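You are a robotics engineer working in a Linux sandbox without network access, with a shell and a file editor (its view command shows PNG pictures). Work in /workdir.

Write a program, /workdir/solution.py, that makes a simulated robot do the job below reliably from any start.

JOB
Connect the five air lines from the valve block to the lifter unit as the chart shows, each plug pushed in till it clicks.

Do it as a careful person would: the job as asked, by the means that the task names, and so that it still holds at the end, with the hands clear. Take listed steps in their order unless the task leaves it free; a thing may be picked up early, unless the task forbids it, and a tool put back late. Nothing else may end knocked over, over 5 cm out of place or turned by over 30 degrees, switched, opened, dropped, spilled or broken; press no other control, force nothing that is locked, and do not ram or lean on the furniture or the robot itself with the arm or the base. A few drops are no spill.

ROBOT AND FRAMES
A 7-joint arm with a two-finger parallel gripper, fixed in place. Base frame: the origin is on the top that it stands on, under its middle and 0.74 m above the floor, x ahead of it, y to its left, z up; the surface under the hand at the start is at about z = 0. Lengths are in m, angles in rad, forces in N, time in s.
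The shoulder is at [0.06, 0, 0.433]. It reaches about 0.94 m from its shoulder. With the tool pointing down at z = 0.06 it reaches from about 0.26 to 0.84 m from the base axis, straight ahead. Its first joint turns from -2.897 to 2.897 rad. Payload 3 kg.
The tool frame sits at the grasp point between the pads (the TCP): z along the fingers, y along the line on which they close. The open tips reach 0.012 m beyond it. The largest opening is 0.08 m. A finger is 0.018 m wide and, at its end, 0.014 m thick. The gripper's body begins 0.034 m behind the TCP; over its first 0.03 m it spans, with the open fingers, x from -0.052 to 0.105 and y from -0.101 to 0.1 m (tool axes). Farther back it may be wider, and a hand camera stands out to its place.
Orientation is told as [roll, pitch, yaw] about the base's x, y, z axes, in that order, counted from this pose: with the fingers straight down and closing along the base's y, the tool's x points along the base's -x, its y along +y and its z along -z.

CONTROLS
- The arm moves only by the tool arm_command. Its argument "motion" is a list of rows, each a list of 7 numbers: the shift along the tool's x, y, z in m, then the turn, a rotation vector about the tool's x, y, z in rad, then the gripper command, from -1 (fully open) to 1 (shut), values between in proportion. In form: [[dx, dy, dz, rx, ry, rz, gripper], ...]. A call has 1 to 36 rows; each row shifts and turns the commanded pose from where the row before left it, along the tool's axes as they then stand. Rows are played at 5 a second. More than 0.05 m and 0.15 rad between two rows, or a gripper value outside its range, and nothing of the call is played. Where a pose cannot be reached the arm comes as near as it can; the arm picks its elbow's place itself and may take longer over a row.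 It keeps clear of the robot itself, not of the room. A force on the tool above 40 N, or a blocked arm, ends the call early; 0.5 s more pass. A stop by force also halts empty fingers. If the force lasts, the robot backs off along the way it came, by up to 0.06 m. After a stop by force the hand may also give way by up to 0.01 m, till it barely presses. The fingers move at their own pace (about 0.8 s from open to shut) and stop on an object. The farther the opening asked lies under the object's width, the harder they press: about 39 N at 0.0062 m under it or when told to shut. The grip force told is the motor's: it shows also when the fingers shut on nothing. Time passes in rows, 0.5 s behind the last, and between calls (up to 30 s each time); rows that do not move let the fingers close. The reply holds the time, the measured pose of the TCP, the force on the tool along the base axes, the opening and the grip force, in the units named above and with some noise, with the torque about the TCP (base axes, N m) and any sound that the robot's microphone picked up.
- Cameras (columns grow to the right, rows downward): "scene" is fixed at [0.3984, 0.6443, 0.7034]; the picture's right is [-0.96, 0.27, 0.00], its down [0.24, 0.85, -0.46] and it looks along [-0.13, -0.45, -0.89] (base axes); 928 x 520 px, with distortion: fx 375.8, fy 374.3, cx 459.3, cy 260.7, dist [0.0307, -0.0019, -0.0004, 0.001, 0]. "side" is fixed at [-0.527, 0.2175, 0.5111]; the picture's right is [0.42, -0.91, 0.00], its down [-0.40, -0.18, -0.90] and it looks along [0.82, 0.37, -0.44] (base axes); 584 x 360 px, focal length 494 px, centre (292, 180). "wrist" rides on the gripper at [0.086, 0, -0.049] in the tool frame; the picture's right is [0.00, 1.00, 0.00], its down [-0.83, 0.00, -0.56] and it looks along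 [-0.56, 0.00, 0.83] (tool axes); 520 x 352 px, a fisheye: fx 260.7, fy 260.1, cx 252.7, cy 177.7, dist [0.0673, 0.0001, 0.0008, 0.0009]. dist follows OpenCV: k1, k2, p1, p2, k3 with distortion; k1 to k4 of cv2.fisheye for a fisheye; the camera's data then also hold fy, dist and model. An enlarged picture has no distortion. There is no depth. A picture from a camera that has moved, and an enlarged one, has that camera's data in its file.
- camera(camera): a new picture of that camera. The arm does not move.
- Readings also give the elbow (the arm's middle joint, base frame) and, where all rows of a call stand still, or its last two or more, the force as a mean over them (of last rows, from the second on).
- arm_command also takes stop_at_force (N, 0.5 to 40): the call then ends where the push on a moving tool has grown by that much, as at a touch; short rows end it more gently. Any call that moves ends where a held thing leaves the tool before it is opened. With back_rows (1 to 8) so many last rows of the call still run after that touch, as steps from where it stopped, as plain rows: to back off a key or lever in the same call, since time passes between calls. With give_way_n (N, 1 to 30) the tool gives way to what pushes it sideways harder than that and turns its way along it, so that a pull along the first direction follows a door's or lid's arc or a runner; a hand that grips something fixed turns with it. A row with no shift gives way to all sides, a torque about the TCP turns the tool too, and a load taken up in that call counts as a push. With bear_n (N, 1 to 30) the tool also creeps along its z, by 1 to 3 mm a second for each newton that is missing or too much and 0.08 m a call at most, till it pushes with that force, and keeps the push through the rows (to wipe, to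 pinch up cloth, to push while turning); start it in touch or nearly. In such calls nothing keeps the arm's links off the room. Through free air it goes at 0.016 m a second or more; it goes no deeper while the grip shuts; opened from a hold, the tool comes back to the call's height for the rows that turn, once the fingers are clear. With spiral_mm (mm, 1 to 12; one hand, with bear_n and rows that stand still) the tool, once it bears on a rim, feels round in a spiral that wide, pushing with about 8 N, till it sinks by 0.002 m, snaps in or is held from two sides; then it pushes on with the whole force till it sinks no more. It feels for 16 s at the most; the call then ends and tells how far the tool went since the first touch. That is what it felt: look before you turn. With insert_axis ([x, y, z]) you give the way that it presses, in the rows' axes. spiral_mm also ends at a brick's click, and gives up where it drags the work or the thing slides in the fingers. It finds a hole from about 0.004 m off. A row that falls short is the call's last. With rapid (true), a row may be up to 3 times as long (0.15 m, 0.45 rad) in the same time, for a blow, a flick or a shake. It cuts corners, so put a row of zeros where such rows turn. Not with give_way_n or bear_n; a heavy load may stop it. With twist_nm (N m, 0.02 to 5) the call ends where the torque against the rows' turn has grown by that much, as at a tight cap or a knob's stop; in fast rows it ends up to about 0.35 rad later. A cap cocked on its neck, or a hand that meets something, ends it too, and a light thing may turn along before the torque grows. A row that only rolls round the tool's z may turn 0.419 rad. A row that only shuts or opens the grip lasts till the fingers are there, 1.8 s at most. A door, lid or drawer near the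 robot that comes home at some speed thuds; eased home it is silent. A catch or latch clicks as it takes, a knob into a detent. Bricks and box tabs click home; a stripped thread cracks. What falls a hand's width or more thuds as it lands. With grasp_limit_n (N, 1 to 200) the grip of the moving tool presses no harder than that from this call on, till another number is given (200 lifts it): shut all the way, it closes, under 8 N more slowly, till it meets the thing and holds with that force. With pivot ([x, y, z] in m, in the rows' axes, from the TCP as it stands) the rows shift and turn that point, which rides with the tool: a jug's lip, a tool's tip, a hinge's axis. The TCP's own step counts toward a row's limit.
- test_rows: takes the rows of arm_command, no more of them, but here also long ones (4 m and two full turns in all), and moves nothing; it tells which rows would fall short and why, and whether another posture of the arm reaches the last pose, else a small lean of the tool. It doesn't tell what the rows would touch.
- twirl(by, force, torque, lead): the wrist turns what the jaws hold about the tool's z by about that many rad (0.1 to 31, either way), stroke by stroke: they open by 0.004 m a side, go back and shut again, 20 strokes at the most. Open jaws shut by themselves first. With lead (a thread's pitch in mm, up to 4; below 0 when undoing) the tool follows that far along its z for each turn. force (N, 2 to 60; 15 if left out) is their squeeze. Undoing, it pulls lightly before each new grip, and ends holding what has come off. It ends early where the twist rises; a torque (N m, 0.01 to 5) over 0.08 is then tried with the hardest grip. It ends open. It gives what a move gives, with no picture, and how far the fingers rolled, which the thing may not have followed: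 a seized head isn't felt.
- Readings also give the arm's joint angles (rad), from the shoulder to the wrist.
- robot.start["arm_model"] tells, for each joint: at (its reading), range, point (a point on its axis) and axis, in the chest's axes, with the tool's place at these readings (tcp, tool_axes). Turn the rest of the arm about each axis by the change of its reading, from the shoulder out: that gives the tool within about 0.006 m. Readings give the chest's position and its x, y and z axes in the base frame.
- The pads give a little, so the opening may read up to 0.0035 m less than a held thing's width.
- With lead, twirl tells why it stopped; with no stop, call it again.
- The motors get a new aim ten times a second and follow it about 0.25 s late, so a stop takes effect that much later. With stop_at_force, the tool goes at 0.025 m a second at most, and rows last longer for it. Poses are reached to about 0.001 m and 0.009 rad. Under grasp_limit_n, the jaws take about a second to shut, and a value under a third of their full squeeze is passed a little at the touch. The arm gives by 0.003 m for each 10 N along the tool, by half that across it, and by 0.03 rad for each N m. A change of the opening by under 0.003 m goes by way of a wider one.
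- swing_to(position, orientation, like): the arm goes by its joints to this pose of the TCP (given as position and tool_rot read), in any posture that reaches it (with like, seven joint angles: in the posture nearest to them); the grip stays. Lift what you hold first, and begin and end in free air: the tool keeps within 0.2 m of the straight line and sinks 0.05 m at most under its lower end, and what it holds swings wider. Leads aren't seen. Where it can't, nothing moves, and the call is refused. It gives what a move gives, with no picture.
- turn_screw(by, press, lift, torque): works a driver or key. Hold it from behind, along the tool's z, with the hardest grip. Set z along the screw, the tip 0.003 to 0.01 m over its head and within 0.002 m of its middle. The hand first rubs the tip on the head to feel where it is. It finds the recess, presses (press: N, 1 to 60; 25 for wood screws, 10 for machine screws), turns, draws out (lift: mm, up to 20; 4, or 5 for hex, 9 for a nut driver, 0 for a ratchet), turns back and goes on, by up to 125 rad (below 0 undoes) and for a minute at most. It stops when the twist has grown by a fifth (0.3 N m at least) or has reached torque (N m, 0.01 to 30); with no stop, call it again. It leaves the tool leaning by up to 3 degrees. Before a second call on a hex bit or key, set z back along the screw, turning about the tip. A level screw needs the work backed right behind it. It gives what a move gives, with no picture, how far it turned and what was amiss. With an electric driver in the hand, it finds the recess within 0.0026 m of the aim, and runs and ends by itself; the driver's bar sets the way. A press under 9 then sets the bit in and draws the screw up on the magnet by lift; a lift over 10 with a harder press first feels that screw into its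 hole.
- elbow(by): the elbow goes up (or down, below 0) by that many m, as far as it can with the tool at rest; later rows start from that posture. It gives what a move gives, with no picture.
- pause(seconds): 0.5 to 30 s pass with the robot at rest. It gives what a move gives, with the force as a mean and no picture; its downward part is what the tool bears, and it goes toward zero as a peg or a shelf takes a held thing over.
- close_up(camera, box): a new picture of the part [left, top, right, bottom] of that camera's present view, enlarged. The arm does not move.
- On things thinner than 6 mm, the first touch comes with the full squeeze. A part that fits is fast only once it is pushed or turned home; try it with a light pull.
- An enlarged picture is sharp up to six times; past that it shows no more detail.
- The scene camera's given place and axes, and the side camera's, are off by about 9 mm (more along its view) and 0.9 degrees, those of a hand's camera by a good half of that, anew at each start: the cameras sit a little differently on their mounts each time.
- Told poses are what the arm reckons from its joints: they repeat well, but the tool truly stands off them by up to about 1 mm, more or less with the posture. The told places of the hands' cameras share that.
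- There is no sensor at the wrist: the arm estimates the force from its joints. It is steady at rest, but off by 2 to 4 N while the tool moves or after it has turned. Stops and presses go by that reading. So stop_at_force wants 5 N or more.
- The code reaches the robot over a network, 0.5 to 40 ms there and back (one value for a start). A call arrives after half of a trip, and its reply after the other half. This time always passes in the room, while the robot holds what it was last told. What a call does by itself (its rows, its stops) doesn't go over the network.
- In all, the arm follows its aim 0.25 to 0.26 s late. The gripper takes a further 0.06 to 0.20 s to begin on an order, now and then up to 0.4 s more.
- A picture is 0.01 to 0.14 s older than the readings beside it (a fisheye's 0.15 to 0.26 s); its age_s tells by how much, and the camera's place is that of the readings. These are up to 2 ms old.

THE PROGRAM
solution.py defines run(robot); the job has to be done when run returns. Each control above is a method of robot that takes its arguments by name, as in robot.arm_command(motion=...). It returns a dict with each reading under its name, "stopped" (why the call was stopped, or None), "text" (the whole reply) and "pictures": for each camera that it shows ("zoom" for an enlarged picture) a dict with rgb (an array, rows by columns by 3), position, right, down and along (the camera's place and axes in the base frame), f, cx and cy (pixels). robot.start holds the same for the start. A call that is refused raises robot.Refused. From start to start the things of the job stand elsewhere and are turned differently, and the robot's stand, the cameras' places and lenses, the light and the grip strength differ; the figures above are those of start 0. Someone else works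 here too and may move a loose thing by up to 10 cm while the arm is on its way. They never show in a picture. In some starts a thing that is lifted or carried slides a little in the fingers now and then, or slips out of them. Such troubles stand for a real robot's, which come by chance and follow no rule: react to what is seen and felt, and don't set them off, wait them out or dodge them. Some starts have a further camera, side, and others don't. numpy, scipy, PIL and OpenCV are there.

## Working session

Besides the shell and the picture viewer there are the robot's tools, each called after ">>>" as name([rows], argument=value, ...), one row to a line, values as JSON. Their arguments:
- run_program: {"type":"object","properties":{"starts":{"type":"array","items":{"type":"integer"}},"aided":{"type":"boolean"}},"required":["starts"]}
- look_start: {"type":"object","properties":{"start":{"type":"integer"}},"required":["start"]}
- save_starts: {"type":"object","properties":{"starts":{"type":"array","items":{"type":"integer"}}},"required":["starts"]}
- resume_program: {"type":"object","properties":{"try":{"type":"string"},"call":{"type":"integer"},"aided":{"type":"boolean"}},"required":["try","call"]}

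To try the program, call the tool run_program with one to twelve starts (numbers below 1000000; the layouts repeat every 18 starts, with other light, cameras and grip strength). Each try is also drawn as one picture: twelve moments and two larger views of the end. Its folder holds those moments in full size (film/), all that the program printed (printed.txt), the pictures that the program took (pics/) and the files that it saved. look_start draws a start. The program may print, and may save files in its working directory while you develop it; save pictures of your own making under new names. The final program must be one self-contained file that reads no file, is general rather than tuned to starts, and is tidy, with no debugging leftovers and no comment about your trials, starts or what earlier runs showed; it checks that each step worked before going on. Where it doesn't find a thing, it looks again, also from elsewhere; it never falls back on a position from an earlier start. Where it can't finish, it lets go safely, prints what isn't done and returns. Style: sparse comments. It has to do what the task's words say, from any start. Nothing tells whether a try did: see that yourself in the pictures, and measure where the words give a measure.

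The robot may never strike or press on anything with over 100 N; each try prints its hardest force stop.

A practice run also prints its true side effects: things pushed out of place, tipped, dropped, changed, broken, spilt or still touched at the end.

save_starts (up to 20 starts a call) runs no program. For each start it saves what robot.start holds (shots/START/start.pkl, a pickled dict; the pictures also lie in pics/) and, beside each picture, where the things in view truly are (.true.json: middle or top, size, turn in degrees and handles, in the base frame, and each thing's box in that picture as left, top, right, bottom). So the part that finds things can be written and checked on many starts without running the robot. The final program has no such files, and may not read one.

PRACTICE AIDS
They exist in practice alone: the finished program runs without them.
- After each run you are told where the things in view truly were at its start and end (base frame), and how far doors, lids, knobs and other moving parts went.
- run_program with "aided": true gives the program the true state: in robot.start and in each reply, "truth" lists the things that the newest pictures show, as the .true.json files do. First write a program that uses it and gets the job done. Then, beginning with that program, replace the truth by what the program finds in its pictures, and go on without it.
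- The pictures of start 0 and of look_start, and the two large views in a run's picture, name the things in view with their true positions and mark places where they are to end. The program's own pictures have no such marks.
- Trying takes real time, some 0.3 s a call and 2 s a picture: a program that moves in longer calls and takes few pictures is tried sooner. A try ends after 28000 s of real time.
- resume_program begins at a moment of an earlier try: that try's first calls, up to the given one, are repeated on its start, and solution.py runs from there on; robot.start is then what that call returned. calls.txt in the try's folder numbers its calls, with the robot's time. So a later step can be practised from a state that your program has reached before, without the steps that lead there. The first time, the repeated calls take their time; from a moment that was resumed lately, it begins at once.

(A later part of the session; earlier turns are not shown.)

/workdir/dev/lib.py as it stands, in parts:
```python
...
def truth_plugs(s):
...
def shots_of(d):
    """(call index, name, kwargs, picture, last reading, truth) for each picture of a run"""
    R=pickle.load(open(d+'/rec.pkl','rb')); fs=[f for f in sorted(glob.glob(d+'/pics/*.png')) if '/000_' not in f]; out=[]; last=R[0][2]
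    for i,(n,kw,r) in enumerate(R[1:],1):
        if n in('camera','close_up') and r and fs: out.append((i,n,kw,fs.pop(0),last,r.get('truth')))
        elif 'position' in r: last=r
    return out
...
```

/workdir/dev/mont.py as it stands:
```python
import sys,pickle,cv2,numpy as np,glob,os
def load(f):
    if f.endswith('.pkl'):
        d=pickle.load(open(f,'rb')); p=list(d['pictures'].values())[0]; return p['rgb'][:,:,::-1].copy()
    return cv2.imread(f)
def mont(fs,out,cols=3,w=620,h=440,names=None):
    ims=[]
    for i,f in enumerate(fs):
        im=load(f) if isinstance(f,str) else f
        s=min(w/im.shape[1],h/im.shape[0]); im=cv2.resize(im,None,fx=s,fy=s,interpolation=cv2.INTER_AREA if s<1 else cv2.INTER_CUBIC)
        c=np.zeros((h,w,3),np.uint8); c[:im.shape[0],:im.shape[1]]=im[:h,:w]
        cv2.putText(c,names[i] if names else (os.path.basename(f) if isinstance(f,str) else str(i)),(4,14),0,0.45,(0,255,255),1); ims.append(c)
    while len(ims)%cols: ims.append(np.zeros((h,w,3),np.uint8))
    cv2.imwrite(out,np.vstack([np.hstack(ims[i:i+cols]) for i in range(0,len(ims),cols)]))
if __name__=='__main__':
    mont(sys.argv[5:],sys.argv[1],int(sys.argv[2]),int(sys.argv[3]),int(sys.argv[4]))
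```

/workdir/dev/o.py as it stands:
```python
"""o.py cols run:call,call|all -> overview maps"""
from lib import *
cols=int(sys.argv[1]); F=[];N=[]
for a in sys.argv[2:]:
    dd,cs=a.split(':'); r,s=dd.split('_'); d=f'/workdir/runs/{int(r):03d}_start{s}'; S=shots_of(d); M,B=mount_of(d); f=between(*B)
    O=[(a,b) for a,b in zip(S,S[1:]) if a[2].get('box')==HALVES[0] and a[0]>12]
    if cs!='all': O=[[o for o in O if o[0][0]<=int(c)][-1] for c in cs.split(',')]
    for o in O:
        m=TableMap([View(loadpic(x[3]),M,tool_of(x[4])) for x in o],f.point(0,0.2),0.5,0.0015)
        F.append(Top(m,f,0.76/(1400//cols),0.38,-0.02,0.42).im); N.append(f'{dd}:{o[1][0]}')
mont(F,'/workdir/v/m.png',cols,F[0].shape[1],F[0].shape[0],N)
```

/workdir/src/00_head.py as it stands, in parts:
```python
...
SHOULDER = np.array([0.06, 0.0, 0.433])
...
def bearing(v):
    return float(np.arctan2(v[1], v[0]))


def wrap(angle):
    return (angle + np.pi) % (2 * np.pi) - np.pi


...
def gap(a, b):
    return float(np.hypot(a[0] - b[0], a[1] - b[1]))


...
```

```bash
cd /workdir; python dev/s.py 13; grep -h "\] T " runs/013_start0/log.txt runs/013_start3/log.txt | cut -d' ' -f4- | tr -s ' '
```

```text
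== 0 [15:OOR: row 5 (row 5: joint 1 at its end (1 is at the shoulder); short by] [18:OOR: row 1 (row 1: joint 1 at its end (1 is at the shoulder); short by] ok ok ok ok [132:OOR: row 6 (row 6: joint 5, 6 at its end (1 is at the shoulder); short] [135:OOR: row 1 (row 1: joint 5, 6 at its end (1 is at the shoulder); short] [138:OOR: row 1 (row 1: joint 5, 6 at its end (1 is at the shoulder); short] [141:OOR: row 1 (row 1: joint 5, 6 at its end (1 is at the shoulder); short] [144:OOR: row 1 (row 1: joint 5, 6 at its end (1 is at the shoulder); short] ok [154:OOR: row 1 (row 1: joint 5, 6 at its end (1 is at the shoulder); short] M [157:OOR: row 1 (row 1: joint 5, 6 at its end (1 is at the shoulder); short] M [160:OOR: row 1 (row 1: joint 5, 6 at its end (1 is at the shoulder); short] M [169:OOR: row 6 (row 6: joint 5, 6 at its end (1 is at the shoulder); short]   File "solution.py", line 1474, in wrapped
     inner(Spy(robot))
     ~~~~~^^^^^^^^^^^^
   File "solution.py", line 1507, in run
    ... ailed: it sits badly in the fingers
 
 END 200s real s 408.3
== 3 ok ok ok ok ok ok END 222s real s 428.1
mid [-0.218 0.193 0.3 ] [-0.24 0.129 0.01 ] 122 69 [-0.221 0.181 0.293] 14 89
top [-0.2 0.184 0.47 ] [-0.185 0.149 0.079] -171 16 [-0.203 0.173 0.463] 14 89
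over [-0.13 0.16 0.47] [-0.124 0.255 0.077] 176 5 [-0.13 0.148 0.463] -0 89
half [0.053 0.119 0.27 ] [-0.142 0.223 0.012] 170 73 [0.053 0.107 0.263] -0 89
down [0.175 0.051 0.042] [-0.137 0.211 0.011] 106 90 [0.176 0.039 0.034] -0 89
mid [-0.139 0.12 0.3 ] [-0.139 0.105 0.293] -4 90 [-0.125 0.054 0.01 ] -116 69
top [-0.139 0.12 0.47 ] [-0.139 0.105 0.463] -4 90 [-0.115 0.091 0.078] -175 16
over [-0.13 0.18 0.47] [-0.131 0.165 0.464] -0 90 [-0.142 0.212 0.071] -177 5
half [0.029 0.127 0.27 ] [0.03 0.112 0.264] -0 90 [-0.112 0.267 0.008] 126 84
down [0.135 0.051 0.042] [0.136 0.037 0.035] -0 90 [-0.108 0.28 0.009] 127 82
mid [0.221 0.091 0.141] [0.178 0.058 0.007] -6 90 [0.225 0.078 0.133] -15 90
top [0.221 0.091 0.149] [0.178 0.058 0.007] -6 90 [0.225 0.078 0.141] -15 90
over [0.218 0.091 0.151] [0.178 0.058 0.007] -6 90 [0.221 0.077 0.143] -15 89
half [0.219 0.09 0.159] [0.178 0.058 0.007] -6 90 [0.222 0.077 0.151] -15 89
down [0.211 0.089 0.159] [0.178 0.058 0.007] -6 90 [0.214 0.076 0.151] -14 89
mid [-0.249 0.147 0.3 ] [-0.291 0.09 0.01 ] 121 69 [-0.251 0.135 0.292] 14 90
top [-0.215 0.136 0.47 ] [-0.219 0.11 0.075] -172 15 [-0.218 0.125 0.463] 13 93
over [-0.13 0.16 0.47] [-0.1 0.149 0.073] 176 13 [-0.13 0.148 0.463] 0 93
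half [0.053 0.119 0.27 ] [-0.117 0.236 0.009] 163 82 [0.053 0.106 0.263] 0 93
down [0.175 0.051 0.042] [-0.115 0.216 0.008] 98 90 [0.175 0.038 0.034] 0 93
mid [-0.075 0.145 0.3 ] [-0.077 0.133 0.292] 6 93 [-0.068 0.073 0.01 ] -94 70
top [-0.075 0.145 0.47 ] [-0.077 0.133 0.462] 6 93 [-0.066 0.099 0.079] -168 19
over [-0.13 0.18 0.47] [-0.13 0.169 0.462] 0 93 [-0.123 0.225 0.068] -177 3
half [0.029 0.127 0.27 ] [0.029 0.114 0.262] 0 93 [-0.09 0.285 0.007] 138 90
down [0.135 0.051 0.042] [0.134 0.038 0.034] 0 93 [-0.053 0.324 0.007] 154 89
mid [0.189 0.231 0.3 ] [0.173 0.166 0.01 ] 117 69 [0.189 0.218 0.294] 3 90
top [0.189 0.231 0.47 ] [0.178 0.213 0.075] 176 14 [0.189 0.218 0.463] 3 90
over [-0.16 0.18 0.47] [-0.149 0.19 0.071] 177 9 [-0.159 0.168 0.463] 1 90
half [-0.031 0.127 0.27 ] [-0.131 0.276 0.008] -157 84 [-0.031 0.116 0.263] 1 90
down [0.055 0.051 0.042] [-0.138 0.252 0.008] 103 90 [0.054 0.039 0.033] 0 87
```

```bash
cd /workdir/dev; python o.py 4 13_3:all 13_0:49,67,95,113,155; cp ../v/m.png ../v/a.png; python - <<'E'
from lib import *
S=[s for s in shots_of('../runs/013_start3') if s[2].get('camera')=='scene' and s[1]=='close_up']
mont([s[3] for s in S[5:10]],'../v/b.png',5,280,250)
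a,b=cv2.imread('../v/a.png'),cv2.imread('../v/b.png'); cv2.imwrite('../v/m.png',np.vstack([a[:,:1400],b]))
R=pickle.load(open('../runs/013_start0/rec.pkl','rb'))
for i in range(119,134):
    r=R[i][2]
    if 'position' in r: print(i,r['position'],r['joint angles'])
E
```

```text
119 [0.3024, 0.483, 0.0484] [2.131, 1.201, -0.874, 1.97, 0.948, 0.716, 1.492]
120 [0.3015, 0.4825, 0.0902] [2.18, 1.119, -0.941, 2.03, 0.894, 0.752, 1.494]
121 [0.1454, 0.5621, 0.3204] [2.608, 0.559, -1.302, 2.124, 0.857, 0.97, 1.503]
124 [0.1457, 0.5624, 0.3205] [2.199, 0.25, -0.824, 2.164, 0.459, 0.782, 1.752]
125 [0.1065, 0.2647, 0.1448] [2.281, 0.155, -0.703, 2.913, 1.772, 0.309, 0.517]
128 [0.0536, 0.3087, 0.0363] [1.407, 0.846, 0.391, 2.26, 2.194, -0.452, 0.545]
129 [0.0533, 0.3093, 0.0149] [1.452, 0.899, 0.351, 2.231, 2.159, -0.419, 0.583]
130 [0.0533, 0.3094, 0.0158] [1.45, 0.895, 0.353, 2.232, 2.161, -0.421, 0.583]
131 [0.0533, 0.3094, 0.0157] [1.45, 0.897, 0.353, 2.232, 2.161, -0.421, 0.583]
132 [0.0595, 0.3359, 0.1413] [1.555, 0.569, 0.131, 2.206, 2.859, -0.567, -0.173]
```

View /workdir/v/m.png

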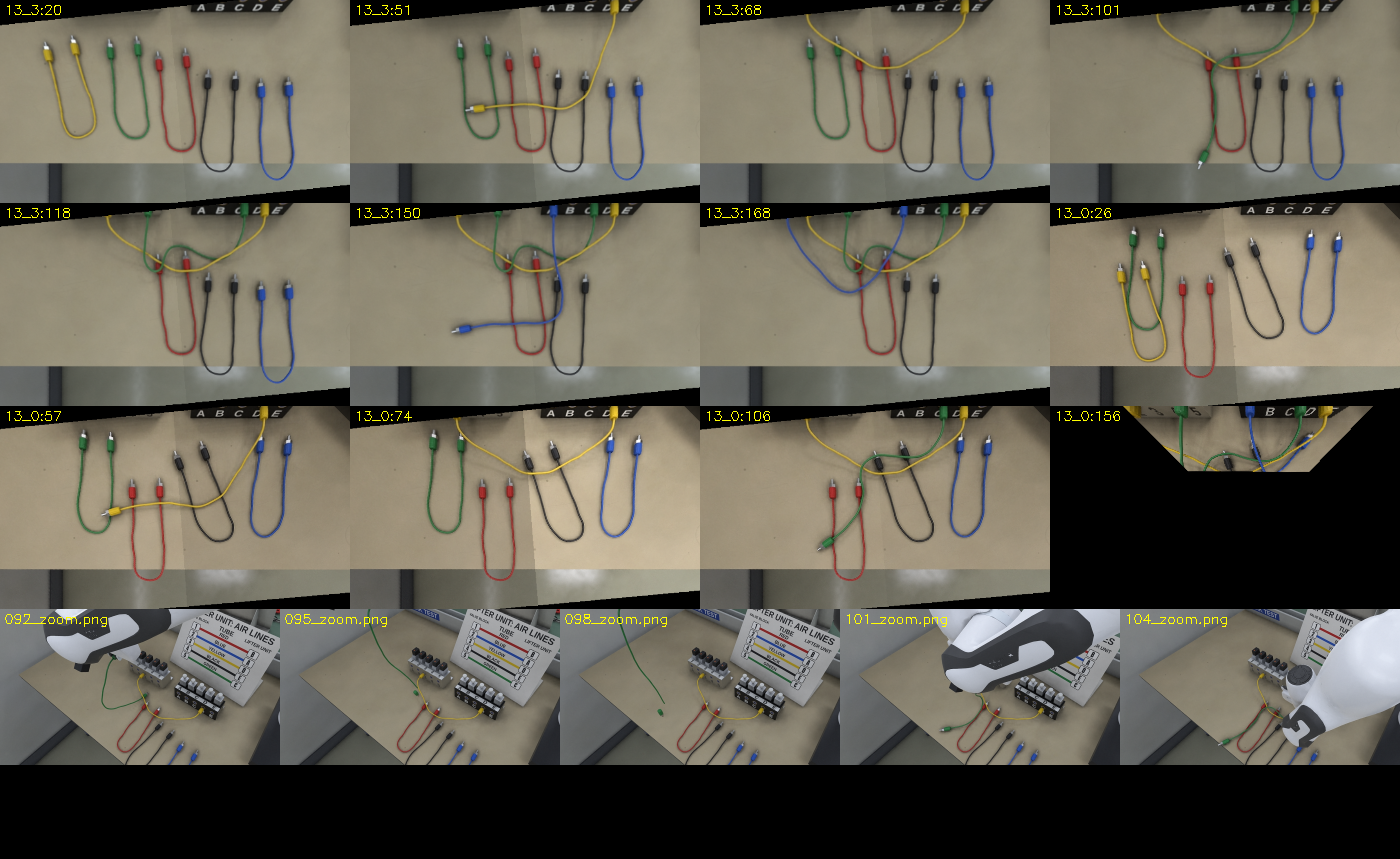

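```bash
cd /workdir/dev; cat kin.py | head -40; python - <<'E'
from lib import *
for d,I in (('012_start0',[38,45,46,47,48,49,50,51,52,243,244,262,268,270]),('012_start4',[153,154,175,176,196,204]),('013_start0',[45,49,51,52,53,54])):
    R=pickle.load(open(f'../runs/{d}/rec.pkl','rb'))
    for i in I:
        r=R[i][2]
        if 'position' in r: print(d[2:],i,np.round(r['position'],2),np.round(r['joint angles'],1))
        elif 'short' in r.get('text',''): print(i,r['text'][:150])
for s in range(18):
    P=truth_plugs(s); print(s,' '.join('%s %.2f %.0f'%(p.colour[:3],gap(p.at,SHOULDER),np.degrees(wrap(p.heading+np.pi-bearing(p.at-SHOULDER)))) for p in sorted(P,key=lambda p:gap(p.at,SHOULDER))[:3]),end=' | ')
E
```

```text
from lib import *
M=pickle.load(open('../shots/0/start.pkl','rb'))['arm_model']
Q0=np.array(M['at']); RG=np.array(M['range']); PT=np.array(M['point'])+[0,0,0.433]; AX=unit(M['axis']); TCP=np.array(M['tcp'])+[0,0,0.433]; TA=np.array(M['tool_axes']).T
def rod(a,t):
    K=np.array([[0,-a[2],a[1]],[a[2],0,-a[0]],[-a[1],a[0],0]]); return np.eye(3)+np.sin(t)*K+(1-np.cos(t))*K@K
def fk(q):
    R=np.eye(3); t=np.zeros(3); P=[];A=[]
    for i in range(7):
        P.append(R@PT[i]+t); A.append(R@AX[i]); r=rod(AX[i],q[i]-Q0[i]); t=t+R@(PT[i]-r@PT[i]); R=R@r
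    return R@TCP+t,R@TA,np.array(P),np.array(A)
def swivel(q):
    p,R,P,A=fk(q); w=unit(P[5]-SHOULDER); e=P[3]-SHOULDER; up=unit(UP-w*(w@UP)); return np.degrees(np.arctan2(e@np.cross(up,w),e@up))
def ik(pose,q7):
    az=bearing(pose.at-SHOULDER); best=None
    for sw in (0,0.5,-0.5):
        q=np.clip([az+sw,0.8,-sw,1.9,sw*2,0.5,q7],RG[:,0]+0.06,RG[:,1]-0.06)
        def f(q):
            p,R,_,_=fk(q); return np.r_[(p-pose.at)*1000,Rotation.from_matrix(R@pose.axes.T).as_rotvec()*300,swivel(q)*0.01]
        s=least_squares(f,q,bounds=(RG[:,0]+0.05,RG[:,1]-0.05),max_nfev=60)
        if best is None or s.cost<best.cost: best=s
        if best.cost<0.005: break
    return best.x,np.linalg.norm(best.fun[:6])
if __name__=='__main__':
    for s,blocks in {9:[(0.6354,0.207,1.5718),(0.3654,0.2065,1.5718)],10:[(0.3766,0.5223,2.3568),(0.1857,0.3312,2.3575)],17:[(0.6865,0.2049,1.5716),(0.417,0.2036,1.5716)]}.items():
        B=[Frame(b,b[2]) for b in blocks]
        items=[('p1',B[0].point(-.08,.03,.05),B[0].heading),('pA',B[1].point(-.08,.03,.05),B[0].heading),('pE',B[1].point(.08,.03,.05),B[0].heading)]+[(p.colour,at_height(p.at,0.015),p.heading+np.pi) for p in sorted(truth_plugs(s),key=lambda p:(p.colour,-p.at[0]))[::2]]
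        for n,at,h in items:
            o=f'{s} {n:7} r={gap(at,SHOULDER):.3f} rel={np.degrees(wrap(h-bearing(at-SHOULDER))):4.0f}'
            for nm,pose,q7 in (('R+',Pose(at,h,np.radians(10)),1.9),('R-',Pose(at,h,np.radians(10)),-3.5),('F',Pose(at,h+np.pi,np.radians(-36)),-0.5)):
                q,e=ik(pose,q7); o+=f' | {nm} err {e:4.1f} sw {swivel(q):4.0f} q5 {q[4]:5.2f} q6 {q[5]:5.2f} q7 {q[6]:5.2f}'
            print(o)
2_start0 46 [0.09 0.31 0.04] [ 2.2  0.7 -0.3  2.6  1.2  0.1  1.5]
2_start0 48 [0.08 0.36 0.04] [ 1.9  0.7 -0.1  2.6  0.7 -0.2  1. ]
2_start0 49 [0.08 0.36 0.02] [ 1.9  0.8 -0.1  2.6  0.7 -0.3  1. ]
2_start0 50 [0.08 0.36 0.02] [ 1.9  0.8 -0.1  2.6  0.7 -0.3  1. ]
2_start0 51 [0.08 0.36 0.09] [ 2.1  0.5 -0.3  2.7  0.7 -0.1  0.9]
2_start0 52 [0.15 0.56 0.32] [ 2.4  0.3 -1.   2.2  0.6  0.8  1.7]
2_start0 244 [0.01 0.46 0.08] [ 2.5  0.7 -0.6  2.3  0.7  0.5  2.1]
262 would fall short: row 1, 2 (row 1: the arm would meet the robot's body; short by 0.013 m and 0.105 rad; another posture of the arm reaches the last po
2_start0 268 [0.12 0.34 0.04] [ 2.   0.7 -0.3  2.6  0.9  0.1  1.7]
2_start0 270 [0.13 0.33 0.05] [ 2.1  0.7 -0.4  2.6  0.9  0.1  1.7]
2_start4 154 [-0.02  0.47  0.09] [ 2.5  0.7 -0.6  2.2  0.7  0.6  2.1]
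2_start4 176 [0.09 0.31 0.04] [ 2.2  0.7 -0.3  2.6  1.1  0.1  1.5]
2_start4 196 [0.24 0.62 0.02] [ 2.1  1.6 -1.1  1.4  1.3  1.2  2.1]
204 would fall short: row 2 (row 2: the arm would meet the robot's body; short by 0.09 m and 0.175 rad; another posture of the arm reaches the last pose)
3_start0 45 [0.12 0.34 0.04] [ 2.2  0.7 -0.4  2.6  1.1  0.2  1.5]
3_start0 49 [0.13 0.33 0.05] [ 2.2  0.7 -0.4  2.6  1.   0.2  1.6]
3_start0 51 [0.14 0.32 0.05] [ 2.1  0.7 -0.4  2.6  1.1  0.1  1.5]
3_start0 52 [0.14 0.32 0.05] [ 2.1  0.7 -0.4  2.6  1.1  0.1  1.5]
3_start0 53 [0.14 0.32 0.05] [ 2.1  0.7 -0.4  2.6  1.1  0.1  1.5]
3_start0 54 [0.14 0.32 0.09] [ 2.3  0.6 -0.6  2.7  0.9  0.2  1.6]
0 blu 0.31 39 blu 0.35 47 bla 0.46 81 | 1 blu 0.33 19 blu 0.35 28 bla 0.41 73 | 2 bla 0.39 48 blu 0.39 28 blu 0.43 36 | 3 blu 0.37 44 blu 0.41 50 bla 0.45 50 | 4 bla 0.40 48 blu 0.40 68 bla 0.45 50 | 5 blu 0.30 60 blu 0.35 65 bla 0.39 58 | 6 blu 0.27 46 blu 0.32 53 bla 0.41 31 | 7 blu 0.29 22 blu 0.32 32 bla 0.39 49 | 8 blu 0.42 44 blu 0.46 49 bla 0.49 68 | 9 blu 0.37 1 blu 0.37 -8 bla 0.47 43 | 10 blu 0.30 41 blu 0.34 48 bla 0.40 30 | 11 blu 0.45 4 blu 0.45 -4 red 0.49 71 | 12 bla 0.33 97 blu 0.35 75 bla 0.39 96 | 13 blu 0.25 116 blu 0.30 111 bla 0.44 72 | 14 blu 0.33 15 blu 0.35 30 bla 0.40 45 | 15 bla 0.37 60 bla 0.42 64 blu 0.43 56 | 16 blu 0.37 44 bla 0.39 60 blu 0.41 50 | 17 bla 0.46 81 blu 0.47 37 blu 0.51 42 | 
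```

```bash
cd /workdir; ls; wc -l src/*.py; cat src/00_head.py; cat dev/build.py; cat dev/devtail.py 2>/dev/null
```

```text
dev
pics
runs
shots
solution.py
src
start0
v
  147 src/00_head.py
  228 src/10_view.py
   88 src/20_ports.py
  125 src/25_chart.py
   67 src/30_grip.py
  305 src/40_plan.py
  101 src/50_arm.py
   74 src/60_survey.py
  295 src/70_job.py
 1430 total
"""Connect the five air lines from the valve block to the lifter unit as the chart shows."""
from collections import Counter, namedtuple
from contextlib import contextmanager, suppress
from itertools import combinations, islice, permutations, product

import cv2
import numpy as np
from scipy.optimize import least_squares, linear_sum_assignment
from scipy.spatial.transform import Rotation

UP = np.array([0.0, 0.0, 1.0])
COLOURS = ("red", "blue", "yellow", "black", "green")
NUMBERS, LETTERS = "12345", "ABCDE"

# A plug, measured from the rear face of its coloured body.
PLUG_RADIUS, BODY_LENGTH, COLLAR_END, PLUG_LENGTH = 0.0075, 0.024, 0.030, 0.042
STEM_LENGTH = PLUG_LENGTH - COLLAR_END
TUBE_RADIUS, TUBE_LENGTH, TRACE_STEP = 0.002, 0.395, 0.005
GRASP_FROM_REAR = 0.009
NECK = 0.062  # so much tube is stiff enough to carry the plug

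# The blocks and their ports.
PORT_PITCH, PORT_HEIGHT = 0.04, 0.042
HOLE_RADIUS, RING_RADIUS, BRASS_RADIUS = 0.004, 0.007, 0.009
BLOCK_HALF, BLOCK_DEPTH, BLOCK_TOP, VALVE_SETBACK, VALVE_TOP = 0.1, 0.07, 0.068, 0.026, 0.12

# The robot.
SHOULDER = np.array([0.06, 0.0, 0.433])
STAND = np.array([[-0.2, -0.14, 0.06], [0.16, 0.23, 0.1]])
TOOL_ZERO = np.diag([-1.0, 1.0, -1.0])
HAND = np.array([[[-0.009, -0.027, -0.034], [0.009, 0.027, 0.012]],
                 [[-0.024, -0.103, -0.1], [0.024, 0.103, -0.034]],
                 [[-0.052, -0.02, -0.085], [0.0, 0.02, -0.05]],
                 [[0.024, -0.02, -0.075], [0.105, 0.02, -0.034]]])
CAMERA, CAMERA_AXIS = np.array([0.086, 0.0, -0.049]), np.array([-0.56, 0.0, 0.83])
LEAST_TURN = np.radians(-30)
TILT = np.radians(12)
FINGER, OPENING = 0.014, 0.029
ARC_MARGIN = 0.03
ON_TABLE, LOW, HIGH = 0.014, 0.085, 0.14  # heights of the TCP


class Failed(Exception):
    """A step did not work."""


class Blocked(Failed):
    """A plug cannot be taken where it lies."""


# ---------------------------------------------------------------- geometry

def unit(v):
    v = np.asarray(v, float)
    return v / np.linalg.norm(v, axis=-1, keepdims=True)


def level(angle):
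    return np.array([np.cos(angle), np.sin(angle), 0.0])


def bearing(v):
    return float(np.arctan2(v[1], v[0]))


def wrap(angle):
    return (angle + np.pi) % (2 * np.pi) - np.pi


def at_height(p, z):
    return np.array([p[0], p[1], z])


def gap(a, b):
    return float(np.hypot(a[0] - b[0], a[1] - b[1]))


def flat(points):
    """Places on the table as complex numbers."""
    return np.asarray(points) @ (1, 1j, 0)


def spatial(places):
    return np.stack([np.real(places), np.imag(places), np.full(np.shape(places), PLUG_RADIUS)], -1)


def way_of(offsets):
    return np.exp(1j * np.angle(offsets))


def excess(x):
    return np.maximum(x, 0)


def ramp(x, low, high):
    return np.clip((x - low) / (high - low), 0, 1)


def lattice(origin, across, xs, down, ys):
    return origin + np.multiply.outer(ys, down)[:, None] + np.multiply.outer(xs, across)[None]


def disc(radius):
    return cv2.getStructuringElement(cv2.MORPH_ELLIPSE, (2 * int(round(radius)) + 1,) * 2)


def lookup(image, xy):
    """Bilinear values of an image at an array of (column, row) places."""
    xy = np.asarray(xy, np.float32)
    flat = np.ascontiguousarray(xy.reshape(-1, xy.shape[-2], 2))
    out = cv2.remap(image, flat, None, cv2.INTER_LINEAR, borderMode=cv2.BORDER_REPLICATE)
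    return out.reshape(xy.shape[:-1] + image.shape[2:])


class Frame:
    """Axes on the table for someone facing ports: u to the right, v out of the ports, z up."""

    def __init__(self, origin, heading):
        self.origin, self.heading = at_height(origin, 0.0), float(heading)
        self.out, self.right = level(heading), level(heading + np.pi / 2)
        self.axes = np.column_stack([self.right, self.out, UP])

    def point(self, u, v, z=0.0):
        return self.origin + self.axes @ (u, v, z)

    def local(self, p):
        return (np.asarray(p) - self.origin) @ self.axes

    def port(self, index):
        return self.point((index - 2) * PORT_PITCH, 0.0, PORT_HEIGHT)


class Pose(namedtuple("Pose", "at heading tilt roll", defaults=(0.0, 0.0))):
    """The camera side faces `heading`; `tilt` points the fingers away from it, `roll` to its left."""

    @property
    def axes(self):
        turn = Rotation.from_euler("ZXY", [self.heading, self.roll, self.tilt]).as_matrix()
        return turn @ np.diag([1.0, -1.0, -1.0])

    def shifted(self, by):
        return self._replace(at=self.at + by)

    def lifted(self, z):
        return self._replace(at=at_height(self.at, z))


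import glob,sys
src=''.join(open(f).read() for f in sorted(glob.glob('/workdir/src/[0-9]*.py')))
src+=open('/workdir/dev/devtail.py').read()
for f in sys.argv[1:]: src+=open(f).read()
open('/workdir/solution.py','w').write(src)
compile(src,'solution.py','exec')


import pickle, time, traceback
np.set_printoptions(precision=3, suppress=True, linewidth=200)
_LOG = []
_T = {"sim": 0.0, "calls": 0, "t0": time.time(), "rec": []}
def log(*a):
    with open("log.txt", "a") as f:
        print(f"[{_T['calls']} {_T['sim']:.0f}s]", *[f"{x:.4g}" if isinstance(x, (float, np.floating)) else x for x in a], file=f)
def truth_near(name, at):
    T = [t for r in _T["rec"][-1:] for t in r[2].get("truth") or [] if t["name"] == name]
    return min(T, key=lambda t: np.linalg.norm(np.array(t["centre"]) - at)) if T else None
def plug_error(p):
    t = truth_near(p.colour + " plug", p.at)
    return "" if not t else f"err {(Frame(p.at, p.heading).local(np.array(t['centre']) - 0.009 * level(p.heading)) * 1000).round(1)} {np.degrees(wrap(2 * (np.radians(t['yaw'] + 90) - p.heading)) / 2):.1f} {t['tilt']}"
def grip_error(g, colour, arm):
    at, ax = arm.tool(); t = truth_near(colour + " plug", at)
    return "" if not t else f"err {(USUAL_GRIP.axes @ (g.rear + 0.021 * g.axes[0] - (t['centre'] - at) @ ax) * 1000).round(1)} {np.degrees(np.arccos(-(ax @ g.axes[0])[2])) - t['tilt']:.1f}"
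class Spy:
    def __init__(self, robot):
        self.robot = robot; self.start = robot.start; self.Refused = robot.Refused
        self.keep("start", {}, robot.start)
    def keep(self, name, kw, r):
        d = {k: v for k, v in r.items() if k != "pictures"}
        d["pictures"] = {c: {k: v for k, v in p.items() if k != "rgb"} for c, p in r.get("pictures", {}).items()}
        _T["rec"].append((name, kw, d))
    def __getattr__(self, name):
        def call(**kw):
            _T["calls"] += 1
            try:
                r = getattr(self.robot, name)(**kw)
            except self.Refused as e:
                log("REFUSED", name, e); _T["rec"].append((name, kw, {})); raise
            _T["sim"] = r.get("time", _T["sim"])
            self.keep(name, kw, r)
            if name not in ("camera", "close_up", "test_rows"):
                extra = [l for l in r["text"].split("\n") if l.split(":")[0] not in ("time", "position", "tool_rot", "ft_force", "mean force", "moment", "width", "grip_force", "joint angles", "elbow", "chest position", "chest axes") and not l.startswith(("joints allow", "stops so far", "hardest press"))]
                if extra: log("   >", " | ".join(x.split("; the commanded")[0][:150] for x in extra))
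            return r
        return call
def spied(inner):
    def wrapped(robot):
        try:
            inner(Spy(robot))
        except Exception:
            log(traceback.format_exc()); raise
        finally:
            pickle.dump(_T["rec"], open("rec.pkl", "wb"))
            log("real s", time.time() - _T["t0"])
    return wrapped
if "run" in globals(): run = spied(run)
```

```bash
cd /workdir; cat src/40_plan.py
```

```text
# ---------------------------------------------------------------- planning

def wrist_turn(pose):
    return pose.heading - bearing(pose.at - SHOULDER)


def unwound(pose):
    """The same pose, its heading counted so that the wrist gets there without passing its stop."""
    return pose._replace(heading=pose.heading - 2 * np.pi * np.floor((wrist_turn(pose) - LEAST_TURN) / (2 * np.pi)))


def spare_reach(pose):
    along = pose.axes[:, 2]
    flange = pose.at - 0.207 * along - SHOULDER
    return 0.719 - np.linalg.norm(flange - 0.088 * unit(flange - along * (flange @ along)))


def within_reach(pose):
    while spare_reach(pose) < 0.012:
        pose = pose.shifted(-0.005 * level(bearing(pose.at - SHOULDER)))
    return pose


def strain(pose):
    """What it costs the arm to take a pose: 0 if easy, over 10 if hardly possible."""
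    turn = np.degrees(wrist_turn(pose))
    return (max(0, 50 - turn, turn - 385) / 15) ** 2 + (max(0, 0.012 - spare_reach(pose)) / 0.004) ** 2


def on_table(pose, opening):
    """The pose lowered until the finger tips graze the table."""
    return pose.lifted(0.0127 * np.cos(pose.tilt) + 0.009 * abs(np.sin(pose.tilt))
                       + (FINGER + opening / 2) * abs(np.sin(pose.roll)))


def between(left, right):
    return Frame((left.origin + right.origin) / 2, bearing(left.out + right.out))


class Port(namedtuple("Port", "name colour block index side")):
    def point(self, out=0.0):
        return self.block.port(self.index) + out * self.block.out

    @property
    def heading(self):
        """The hand's heading in front of the port."""
        return unwound(Pose(self.point(), self.block.heading)).heading

    def standoff(self, roll):
        """Where a held plug waits: a little below the port, so that the camera sees both."""
        return USUAL_GRIP.pose(self.point(PLUG_LENGTH + 0.018) - 0.007 * UP, self.heading, roll)

    def heading_behind(self, plug_heading):
        """The hand's heading behind a plug, counted so that turning to the port does not loop the tube."""
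        usual = self.heading + np.radians(-45 if self.side else 45)
        return usual + wrap(plug_heading + np.pi - usual)


class Bench:
    """The blocks, where each line belongs on them, and which plugs are in."""

    HAND_POINTS = np.concatenate([np.stack(np.meshgrid(*np.linspace(*box, 9).T), -1).reshape(-1, 3) for box in HAND])

    def __init__(self, blocks, names, chart):
        self.blocks, self.frame = blocks, between(*blocks)
        colours = {name: colour for colour, ends in chart.items() for name in ends}
        self.ports = [Port(name, colours[name], blocks[side], index, side)
                      for side in (0, 1) for index, name in enumerate(names[side])]
        self.seated = set()
        self.edge = None

    def open_ports(self, colour):
        return [port for port in self.ports if port.colour == colour and port not in self.seated]

    def connected(self):
        return [colour for colour in COLOURS if not self.open_ports(colour)]

    def clearance(self, pose):
        """How far the hand stays from the blocks, the seated plugs and the robot's stand."""
        points = self.HAND_POINTS @ pose.axes.T + pose.at
        boxes = [(points, *STAND)]
        for block in self.blocks:
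            local = block.local(points)
            boxes += [(local, (-BLOCK_HALF, -1, -1), (BLOCK_HALF, v, z))
                      for v, z in ((0, BLOCK_TOP), (-VALVE_SETBACK, VALVE_TOP))]
            boxes += [(local - block.local(port.point()), (-0.009, 0, -1), (0.009, 0.036, 0.009))
                      for port in self.seated if port.block is block]
        return min(np.maximum(np.subtract(low, p), p - high).max(-1).min() for p, low, high in boxes)

    def depth(self, colours, points):
        """How far points lie within the arcs that these lines form once connected; negative outside."""
        u, v, _ = np.moveaxis(self.frame.local(points), -1, 0)
        deepest = np.full(np.shape(u), -1.0)
        for colour in colours:
            a, b = (self.frame.local(port.point())[0] for port in self.ports if port.colour == colour)
            half, x = (b - a) / 2, (2 * u - a - b) / (b - a)
            bulge = max(2 * TUBE_LENGTH / np.pi - half, 0.02)
            deepest = np.maximum(deepest, (COLLAR_END + bulge * (1 - x ** 2) - v) / np.hypot(1, 2 * bulge * x / half))
        return deepest

    def stretch(self, colour, places, length):
        """By how much so much tube is too short to reach from its seated plug to these places."""
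        roots = [flat(port.point(COLLAR_END + 0.02)) for port in self.seated if port.colour == colour]
        return sum(excess(abs(places - root) + 0.035 - length) for root in roots)

    def find_edge(self, table):
        """How far the table reaches in front of the blocks."""
        frame, vs = self.frame, np.arange(0.1, 0.42, 0.004)
        points = lattice(frame.origin, frame.right, np.linspace(-0.3, 0.3, 80), frame.out, vs)
        tints = np.log(np.median(table.read(table.rgb, points), axis=1) + 10)
        tints -= 0.7 * tints.mean(-1, keepdims=True)
        change = np.linalg.norm(tints[3:] - tints[:-3], axis=-1)
        self.edge = vs[change.argmax() + 1] if change.max() > 0.04 else vs[-1]


def plug_grasps(bench, plug, port):
    """Ways to take a plug from behind for its port: cost, pose and opening."""
    for skew, roll, play in product((0, 10, -10, 20, -20), (0, 4, -4, 8, -8), (0.007, 0.005, 0.003)):
        opening = 2 * (PLUG_RADIUS + play) + 0.0004 * abs(skew)
        heading = port.heading_behind(plug.heading) + np.radians(skew)
        pose = on_table(Pose(plug.point(GRASP_FROM_REAR), heading, TILT, np.radians(roll)), opening)
        cost = (skew / 10) ** 2 + (roll / 3) ** 2 + 300 * (0.007 - play) + strain(pose)
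        if cost < 9 and bench.clearance(pose) > 0.003:
            yield cost, pose, opening


def curl(plug):
    """How far the tube turns to the left on its way from the plug."""
    return np.sum(wrap(np.diff(np.angle(np.diff(flat(plug.tube))))))


def towed(chain, rigid, pivot, shifts, turns):
    """Stages of a chain (one row per move) while its rigid part is moved and the rest trails."""
    links, nodes = abs(np.diff(chain)), np.tile(chain, (len(shifts), 1))
    stages = [nodes.copy()]
    for part in np.linspace(0, 1, 11)[1:]:
        nodes[:, rigid] = pivot + part * shifts[:, None] + np.outer(np.exp(1j * part * turns), chain[rigid] - pivot)
        trailing = [(i, i + 1) for i in range(rigid[0])][::-1] + [(i + 1, i) for i in range(rigid[-1], len(links))]
        for i, leader in trailing:
            nodes[:, i] = nodes[:, leader] + links[min(i, leader)] * way_of(nodes[:, i] - nodes[:, leader])
        stages.append(nodes.copy())
    return np.array(stages)


Move = namedtuple("Move", "cost colour pose goal lifted")


class Layout:
    """The loose lines as one look shows them, in which order to connect them and how to shift them."""

    def __init__(self, bench, table, least):
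        self.bench, self.table = bench, table
        self.loose = {}
        for colour in COLOURS:
            wanted = len(bench.open_ports(colour))
            plugs = [plug for plug in table.plugs(colour, least) if self.is_loose(plug)] if wanted else []
            self.loose[colour] = [plug._replace(tube=table.trace(plug)) for plug in plugs[:wanted]]
        self.plugs = sum(self.loose.values(), [])
        self.room = {colour: table.room(table.with_stems(table.others(colour), self.foreign(colour)))
                     for colour in COLOURS}
        self.order = ()

    def foreign(self, colour):
        return [plug for plug in self.plugs if plug.colour != colour]

    def is_loose(self, plug):
        sight = unit(plug.at - self.table.eye)
        return all(np.linalg.norm(np.cross(port.point(0.018) - self.table.eye, sight)) > 0.013
                   for port in self.bench.seated) and self.bench.frame.local(plug.at)[1] < self.bench.edge + 0.04

    def choose_order(self, setbacks):
        """Put the lines in the order in which the fewest of them lie in another's way."""
        bench, loose = self.bench, self.loose
        todo = [colour for colour in COLOURS if loose[colour]]
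        depths, clashes = {}, {}
        for first, later in permutations(todo, 2):
            depths[first, later] = bench.depth([first], [plug.at for plug in loose[later]]) + ARC_MARGIN
            lanes = [port.point(out) for port in bench.open_ports(first) for out in (0, 0.2)]
            hull = cv2.convexHull(np.float32(np.vstack(lanes + [plug.tube for plug in loose[first]])[:, :2]))
            swept = np.mean([cv2.pointPolygonTest(hull, tuple(p[:2]), False) > 0 for p in loose[later][0].tube])
            far = max(gap(port.point(), loose[first][0].at) for port in bench.open_ports(first))
            under = self.table.cover(loose[first][0], later) - self.table.cover(loose[later][0], first)
            begun = len(bench.open_ports(later)) < len(bench.open_ports(first))
            line = np.vstack([plug.point(s) for plug in loose[later] for s in (0.01, 0.03)] + [loose[later][0].tube])
            touching = ramp(abs(flat(line - self.next_end(first)[0].at)).min(), 0.04, 0.025)
            clashes[first, later] = (swept * (1 + 3 * ramp(far, 0.3, 0.45)) + 1.5 * ramp(under, 0.001, 0.004) + touching
                                     + 50 * begun + 100 * (setbacks[first] // 5 > setbacks[later] // 5))

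        def cost(order):
            total = sum(clashes[pair] for pair in combinations(order, 2))
            for k, later in enumerate(order[1:], 1):
                deepest = np.max([depths[first, later] for first in order[:k]], axis=0)
                total += 0.6 * np.sum(deepest > 0) + 20 * excess(deepest.max())
            return total

        self.order = min(permutations(todo), key=cost)

    def next_end(self, colour):
        """Which plug of a line goes to which port now, so that the tube is drawn out and not looped."""
        ports, plugs = self.bench.open_ports(colour), sorted(self.loose[colour], key=curl)
        if len(ports) == 1 or len(plugs) == 1:
            return plugs[0], ports[0 if curl(plugs[0]) > 0 else -1]
        if (ports[1].point() - plugs[1].at) @ self.bench.frame.right > 0.02:
            return plugs[0], ports[1]
        return plugs[1], ports[0]

    def is_pinned(self, plug):
        """Whether a plug lies within a connected line's arc, with its tube running out under it."""
        near = plug._replace(tube=plug.tube[:30])
        return any(self.bench.depth([colour], plug.at) > -0.06 and self.table.cover(near, colour) > 0.002
                   for colour in self.bench.connected())

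    def space(self, colour, places):
        return self.table.read(self.room[colour], spatial(places))

    def place_costs(self, colour, rear, way):
        """How unsafe, and how awkward to take, a plug is with its rear at these places."""
        bench, middle = self.bench, spatial(rear + BODY_LENGTH / 2 * way)
        earlier = self.order[:self.order.index(colour)] if colour in self.order else ()
        v, offset = bench.frame.local(middle)[..., 1], rear - flat(SHOULDER)
        by_stand = np.linalg.norm(excess(np.maximum(STAND[0] - middle, middle - STAND[1]))[..., :2], axis=-1)
        unsafe = (120 * excess(bench.depth([*bench.connected(), *earlier], middle) + ARC_MARGIN + 0.012)
                  + 300 * excess(v + 0.08 - bench.edge) + 100 * excess(0.09 - v)
                  + 100 * excess(abs(offset) - 0.74) + 100 * excess(0.13 - by_stand))
        swung = wrap(np.angle(-way) - bench.frame.heading - 0.5) + 0.5
        turn = np.degrees(wrap(bench.frame.heading - np.angle(offset)) + swung)
        stem = ramp(self.space(colour, rear + 0.036 * way), 0.012, 0.004)
        awkward = 6 * crowding(self.space(colour, finger_places(rear, way))) + stem + excess(55 - turn) / 10
        return unsafe, awkward + excess(abs(swung - 0.5) - 1.2)

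    def mess(self, ends, nodes, focus):
        """The costs, to the rest and to the focus plug, of a line lying along the nodes (one row per case)."""
        colour, bench = ends[0].colour, self.bench
        costs = [40 * excess(bench.frame.local(spatial(nodes))[..., 1] - bench.edge - 0.03).mean(-1), 0]
        spots = [(nodes[:, rear], way_of(nodes[:, tip] - nodes[:, rear])) for tip, rear in ((0, 1), (-1, -2))]
        bodies = [rear[:, None] + np.outer(way, [0.005 + 0.006j, 0.005 - 0.006j, 0.022 + 0.006j, 0.022 - 0.006j])
                  for rear, way in spots]
        line = np.hstack([bodies[0], nodes, bodies[1]])
        for plug, (rear, way), rest in zip(ends, spots, (line[:, 12:], line[:, :-12])):
            unsafe, awkward = self.place_costs(colour, rear, way)
            own = crowding(abs(finger_places(rear, way)[..., None] - rest[:, None]).min(-1))
            costs[plug is focus] += unsafe + (awkward + 4 * own) * (1 if plug is focus else 0.3)
        for plug in self.foreign(colour):
            places = finger_places(flat(plug.point(0)), np.exp(1j * plug.heading))
            crowded = crowding(abs(places[:, None] - line[:, None]).min(-1))
            costs[plug is focus] += 6 * crowded * (1 if plug is focus else 0.3)
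        return costs

    def shifts_at(self, ends, k, focus):
        """Gains, shifts and turns of the moves that hold a line k steps along the tube from its first plug."""
        plug, length = ends[0], k * TRACE_STEP
        chain = flat([plug.point(PLUG_LENGTH), *plug.tube[::2], *(p.point(s) for p in ends[1:] for s in (0, PLUG_LENGTH))])
        held, lifted = 1 + k // 2, length < NECK and not self.is_pinned(plug)
        angles, turns = (range(0, 360, 24), (0, -35, 35, -70, 70, 105)) if lifted else (range(-60, 61, 12), (0,))
        angles, turns, distances = (x.ravel() for x in np.meshgrid(angles, turns, np.arange(0, 0.19, 0.025)))
        shifts, turns = distances * way_of(chain[held] - chain[1]) * np.exp(1j * np.radians(angles)), np.radians(turns)
        rigid = np.arange(0 if length < NECK else held - 2, held + 3)
        stages = towed(chain, rigid, chain[held], shifts, turns)
        sweep = abs((np.diff(stages, axis=0) / way_of(np.gradient(stages[1:], axis=-1))).imag)
        sweep[..., [1, -2]] = 6 * abs(np.diff(stages[..., [1, -2]], axis=0))
        sweep *= ramp(self.space(plug.colour, stages[1:]), 0.01, 0.003)
        rest, own = (mess - mess[0] for mess in self.mess(ends, stages[-1], focus))
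        cost = (own + np.maximum(rest, 0.12 * rest) + 12 * sweep[..., lifted * (held + 8):].sum((0, 2)) + 6 * distances + 0.4 * abs(turns)
                + (0.5 if lifted else abs(angles) / 100) + 20 * (distances + abs(turns) == 0)
                + 2000 * self.bench.stretch(plug.colour, stages[-1, :, rigid[-1]], TUBE_LENGTH - length - 0.02))
        return [(cost[i], shifts[i], turns[i], lifted) for i in np.argsort(cost)[:8]]

    def moves(self, focus, tried):
        """Ways to shift a line by its tube so that the focus plug can be taken, best first."""
        bench, moves = self.bench, []
        for plug in self.plugs:
            ends = [plug] + [mate for mate in self.loose[plug.colour] if mate is not plug]
            if min(abs(flat(end.tube - focus.at)).min() for end in ends) > 0.075:
                continue
            tube = flat(plug.tube)
            for k in (k for k in (4, 6, 8, 12, 16, 22, 28, 34, 38, 42) if k < len(tube) - 8):
                own = np.r_[tube[k + 12:], [flat(p.point(s)) for p in ends[1:] for s in (0.005, 0.02, 0.035)], np.inf]
                way = way_of(tube[k + 2] - tube[k - 2])
                places = tube[k] + way * np.array([-0.012j, 0.012j])
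                space = min(self.space(plug.colour, places).min(), abs(places[:, None] - own).min() - 0.004)
                risk = (10 * ramp(space, 0.016, 0.006) + 4 * sum(gap(plug.tube[k], p) < 0.015 for p in tried)
                        + 300 * excess(bench.frame.local(plug.tube[k])[1] - bench.edge)
                        + 30 * excess(bench.depth(bench.connected(), plug.tube[k]) + 0.02) * (1 + 6 * self.is_pinned(plug)))
                for cost, shift, turn, lifted in self.shifts_at(ends, k, focus):
                    effort, pose, goal = min(self.tube_grasps(plug.tube[k], way, shift, turn), key=lambda g: g[0])
                    if effort < 8:
                        moves.append(Move(cost + risk + effort, plug.colour, pose, goal, lifted))
        return sorted(moves, key=lambda move: move.cost)

    def tube_grasps(self, at, way, shift, turn):
        for flip, tilt in product((0, np.pi, 2 * np.pi), np.radians([0, 10, -10])):
            pose = on_table(Pose(at, unwound(Pose(at, np.angle(way))).heading + flip - np.pi, tilt), 0)
            goal = pose._replace(at=pose.at + (shift.real, shift.imag, 0), heading=pose.heading + turn)
            effort = strain(pose) + strain(goal) + 3 * abs(tilt) + 0.15 * wrist_turn(pose)
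            yield effort, pose, goal


def finger_places(rear, way):
    return np.expand_dims(rear, -1) + np.multiply.outer(way, GRASP_FROM_REAR + np.array([-0.019j, 0, 0.019j]))


def crowding(spaces):
    return ramp(spaces, 0.03, 0.008).max(-1)
```

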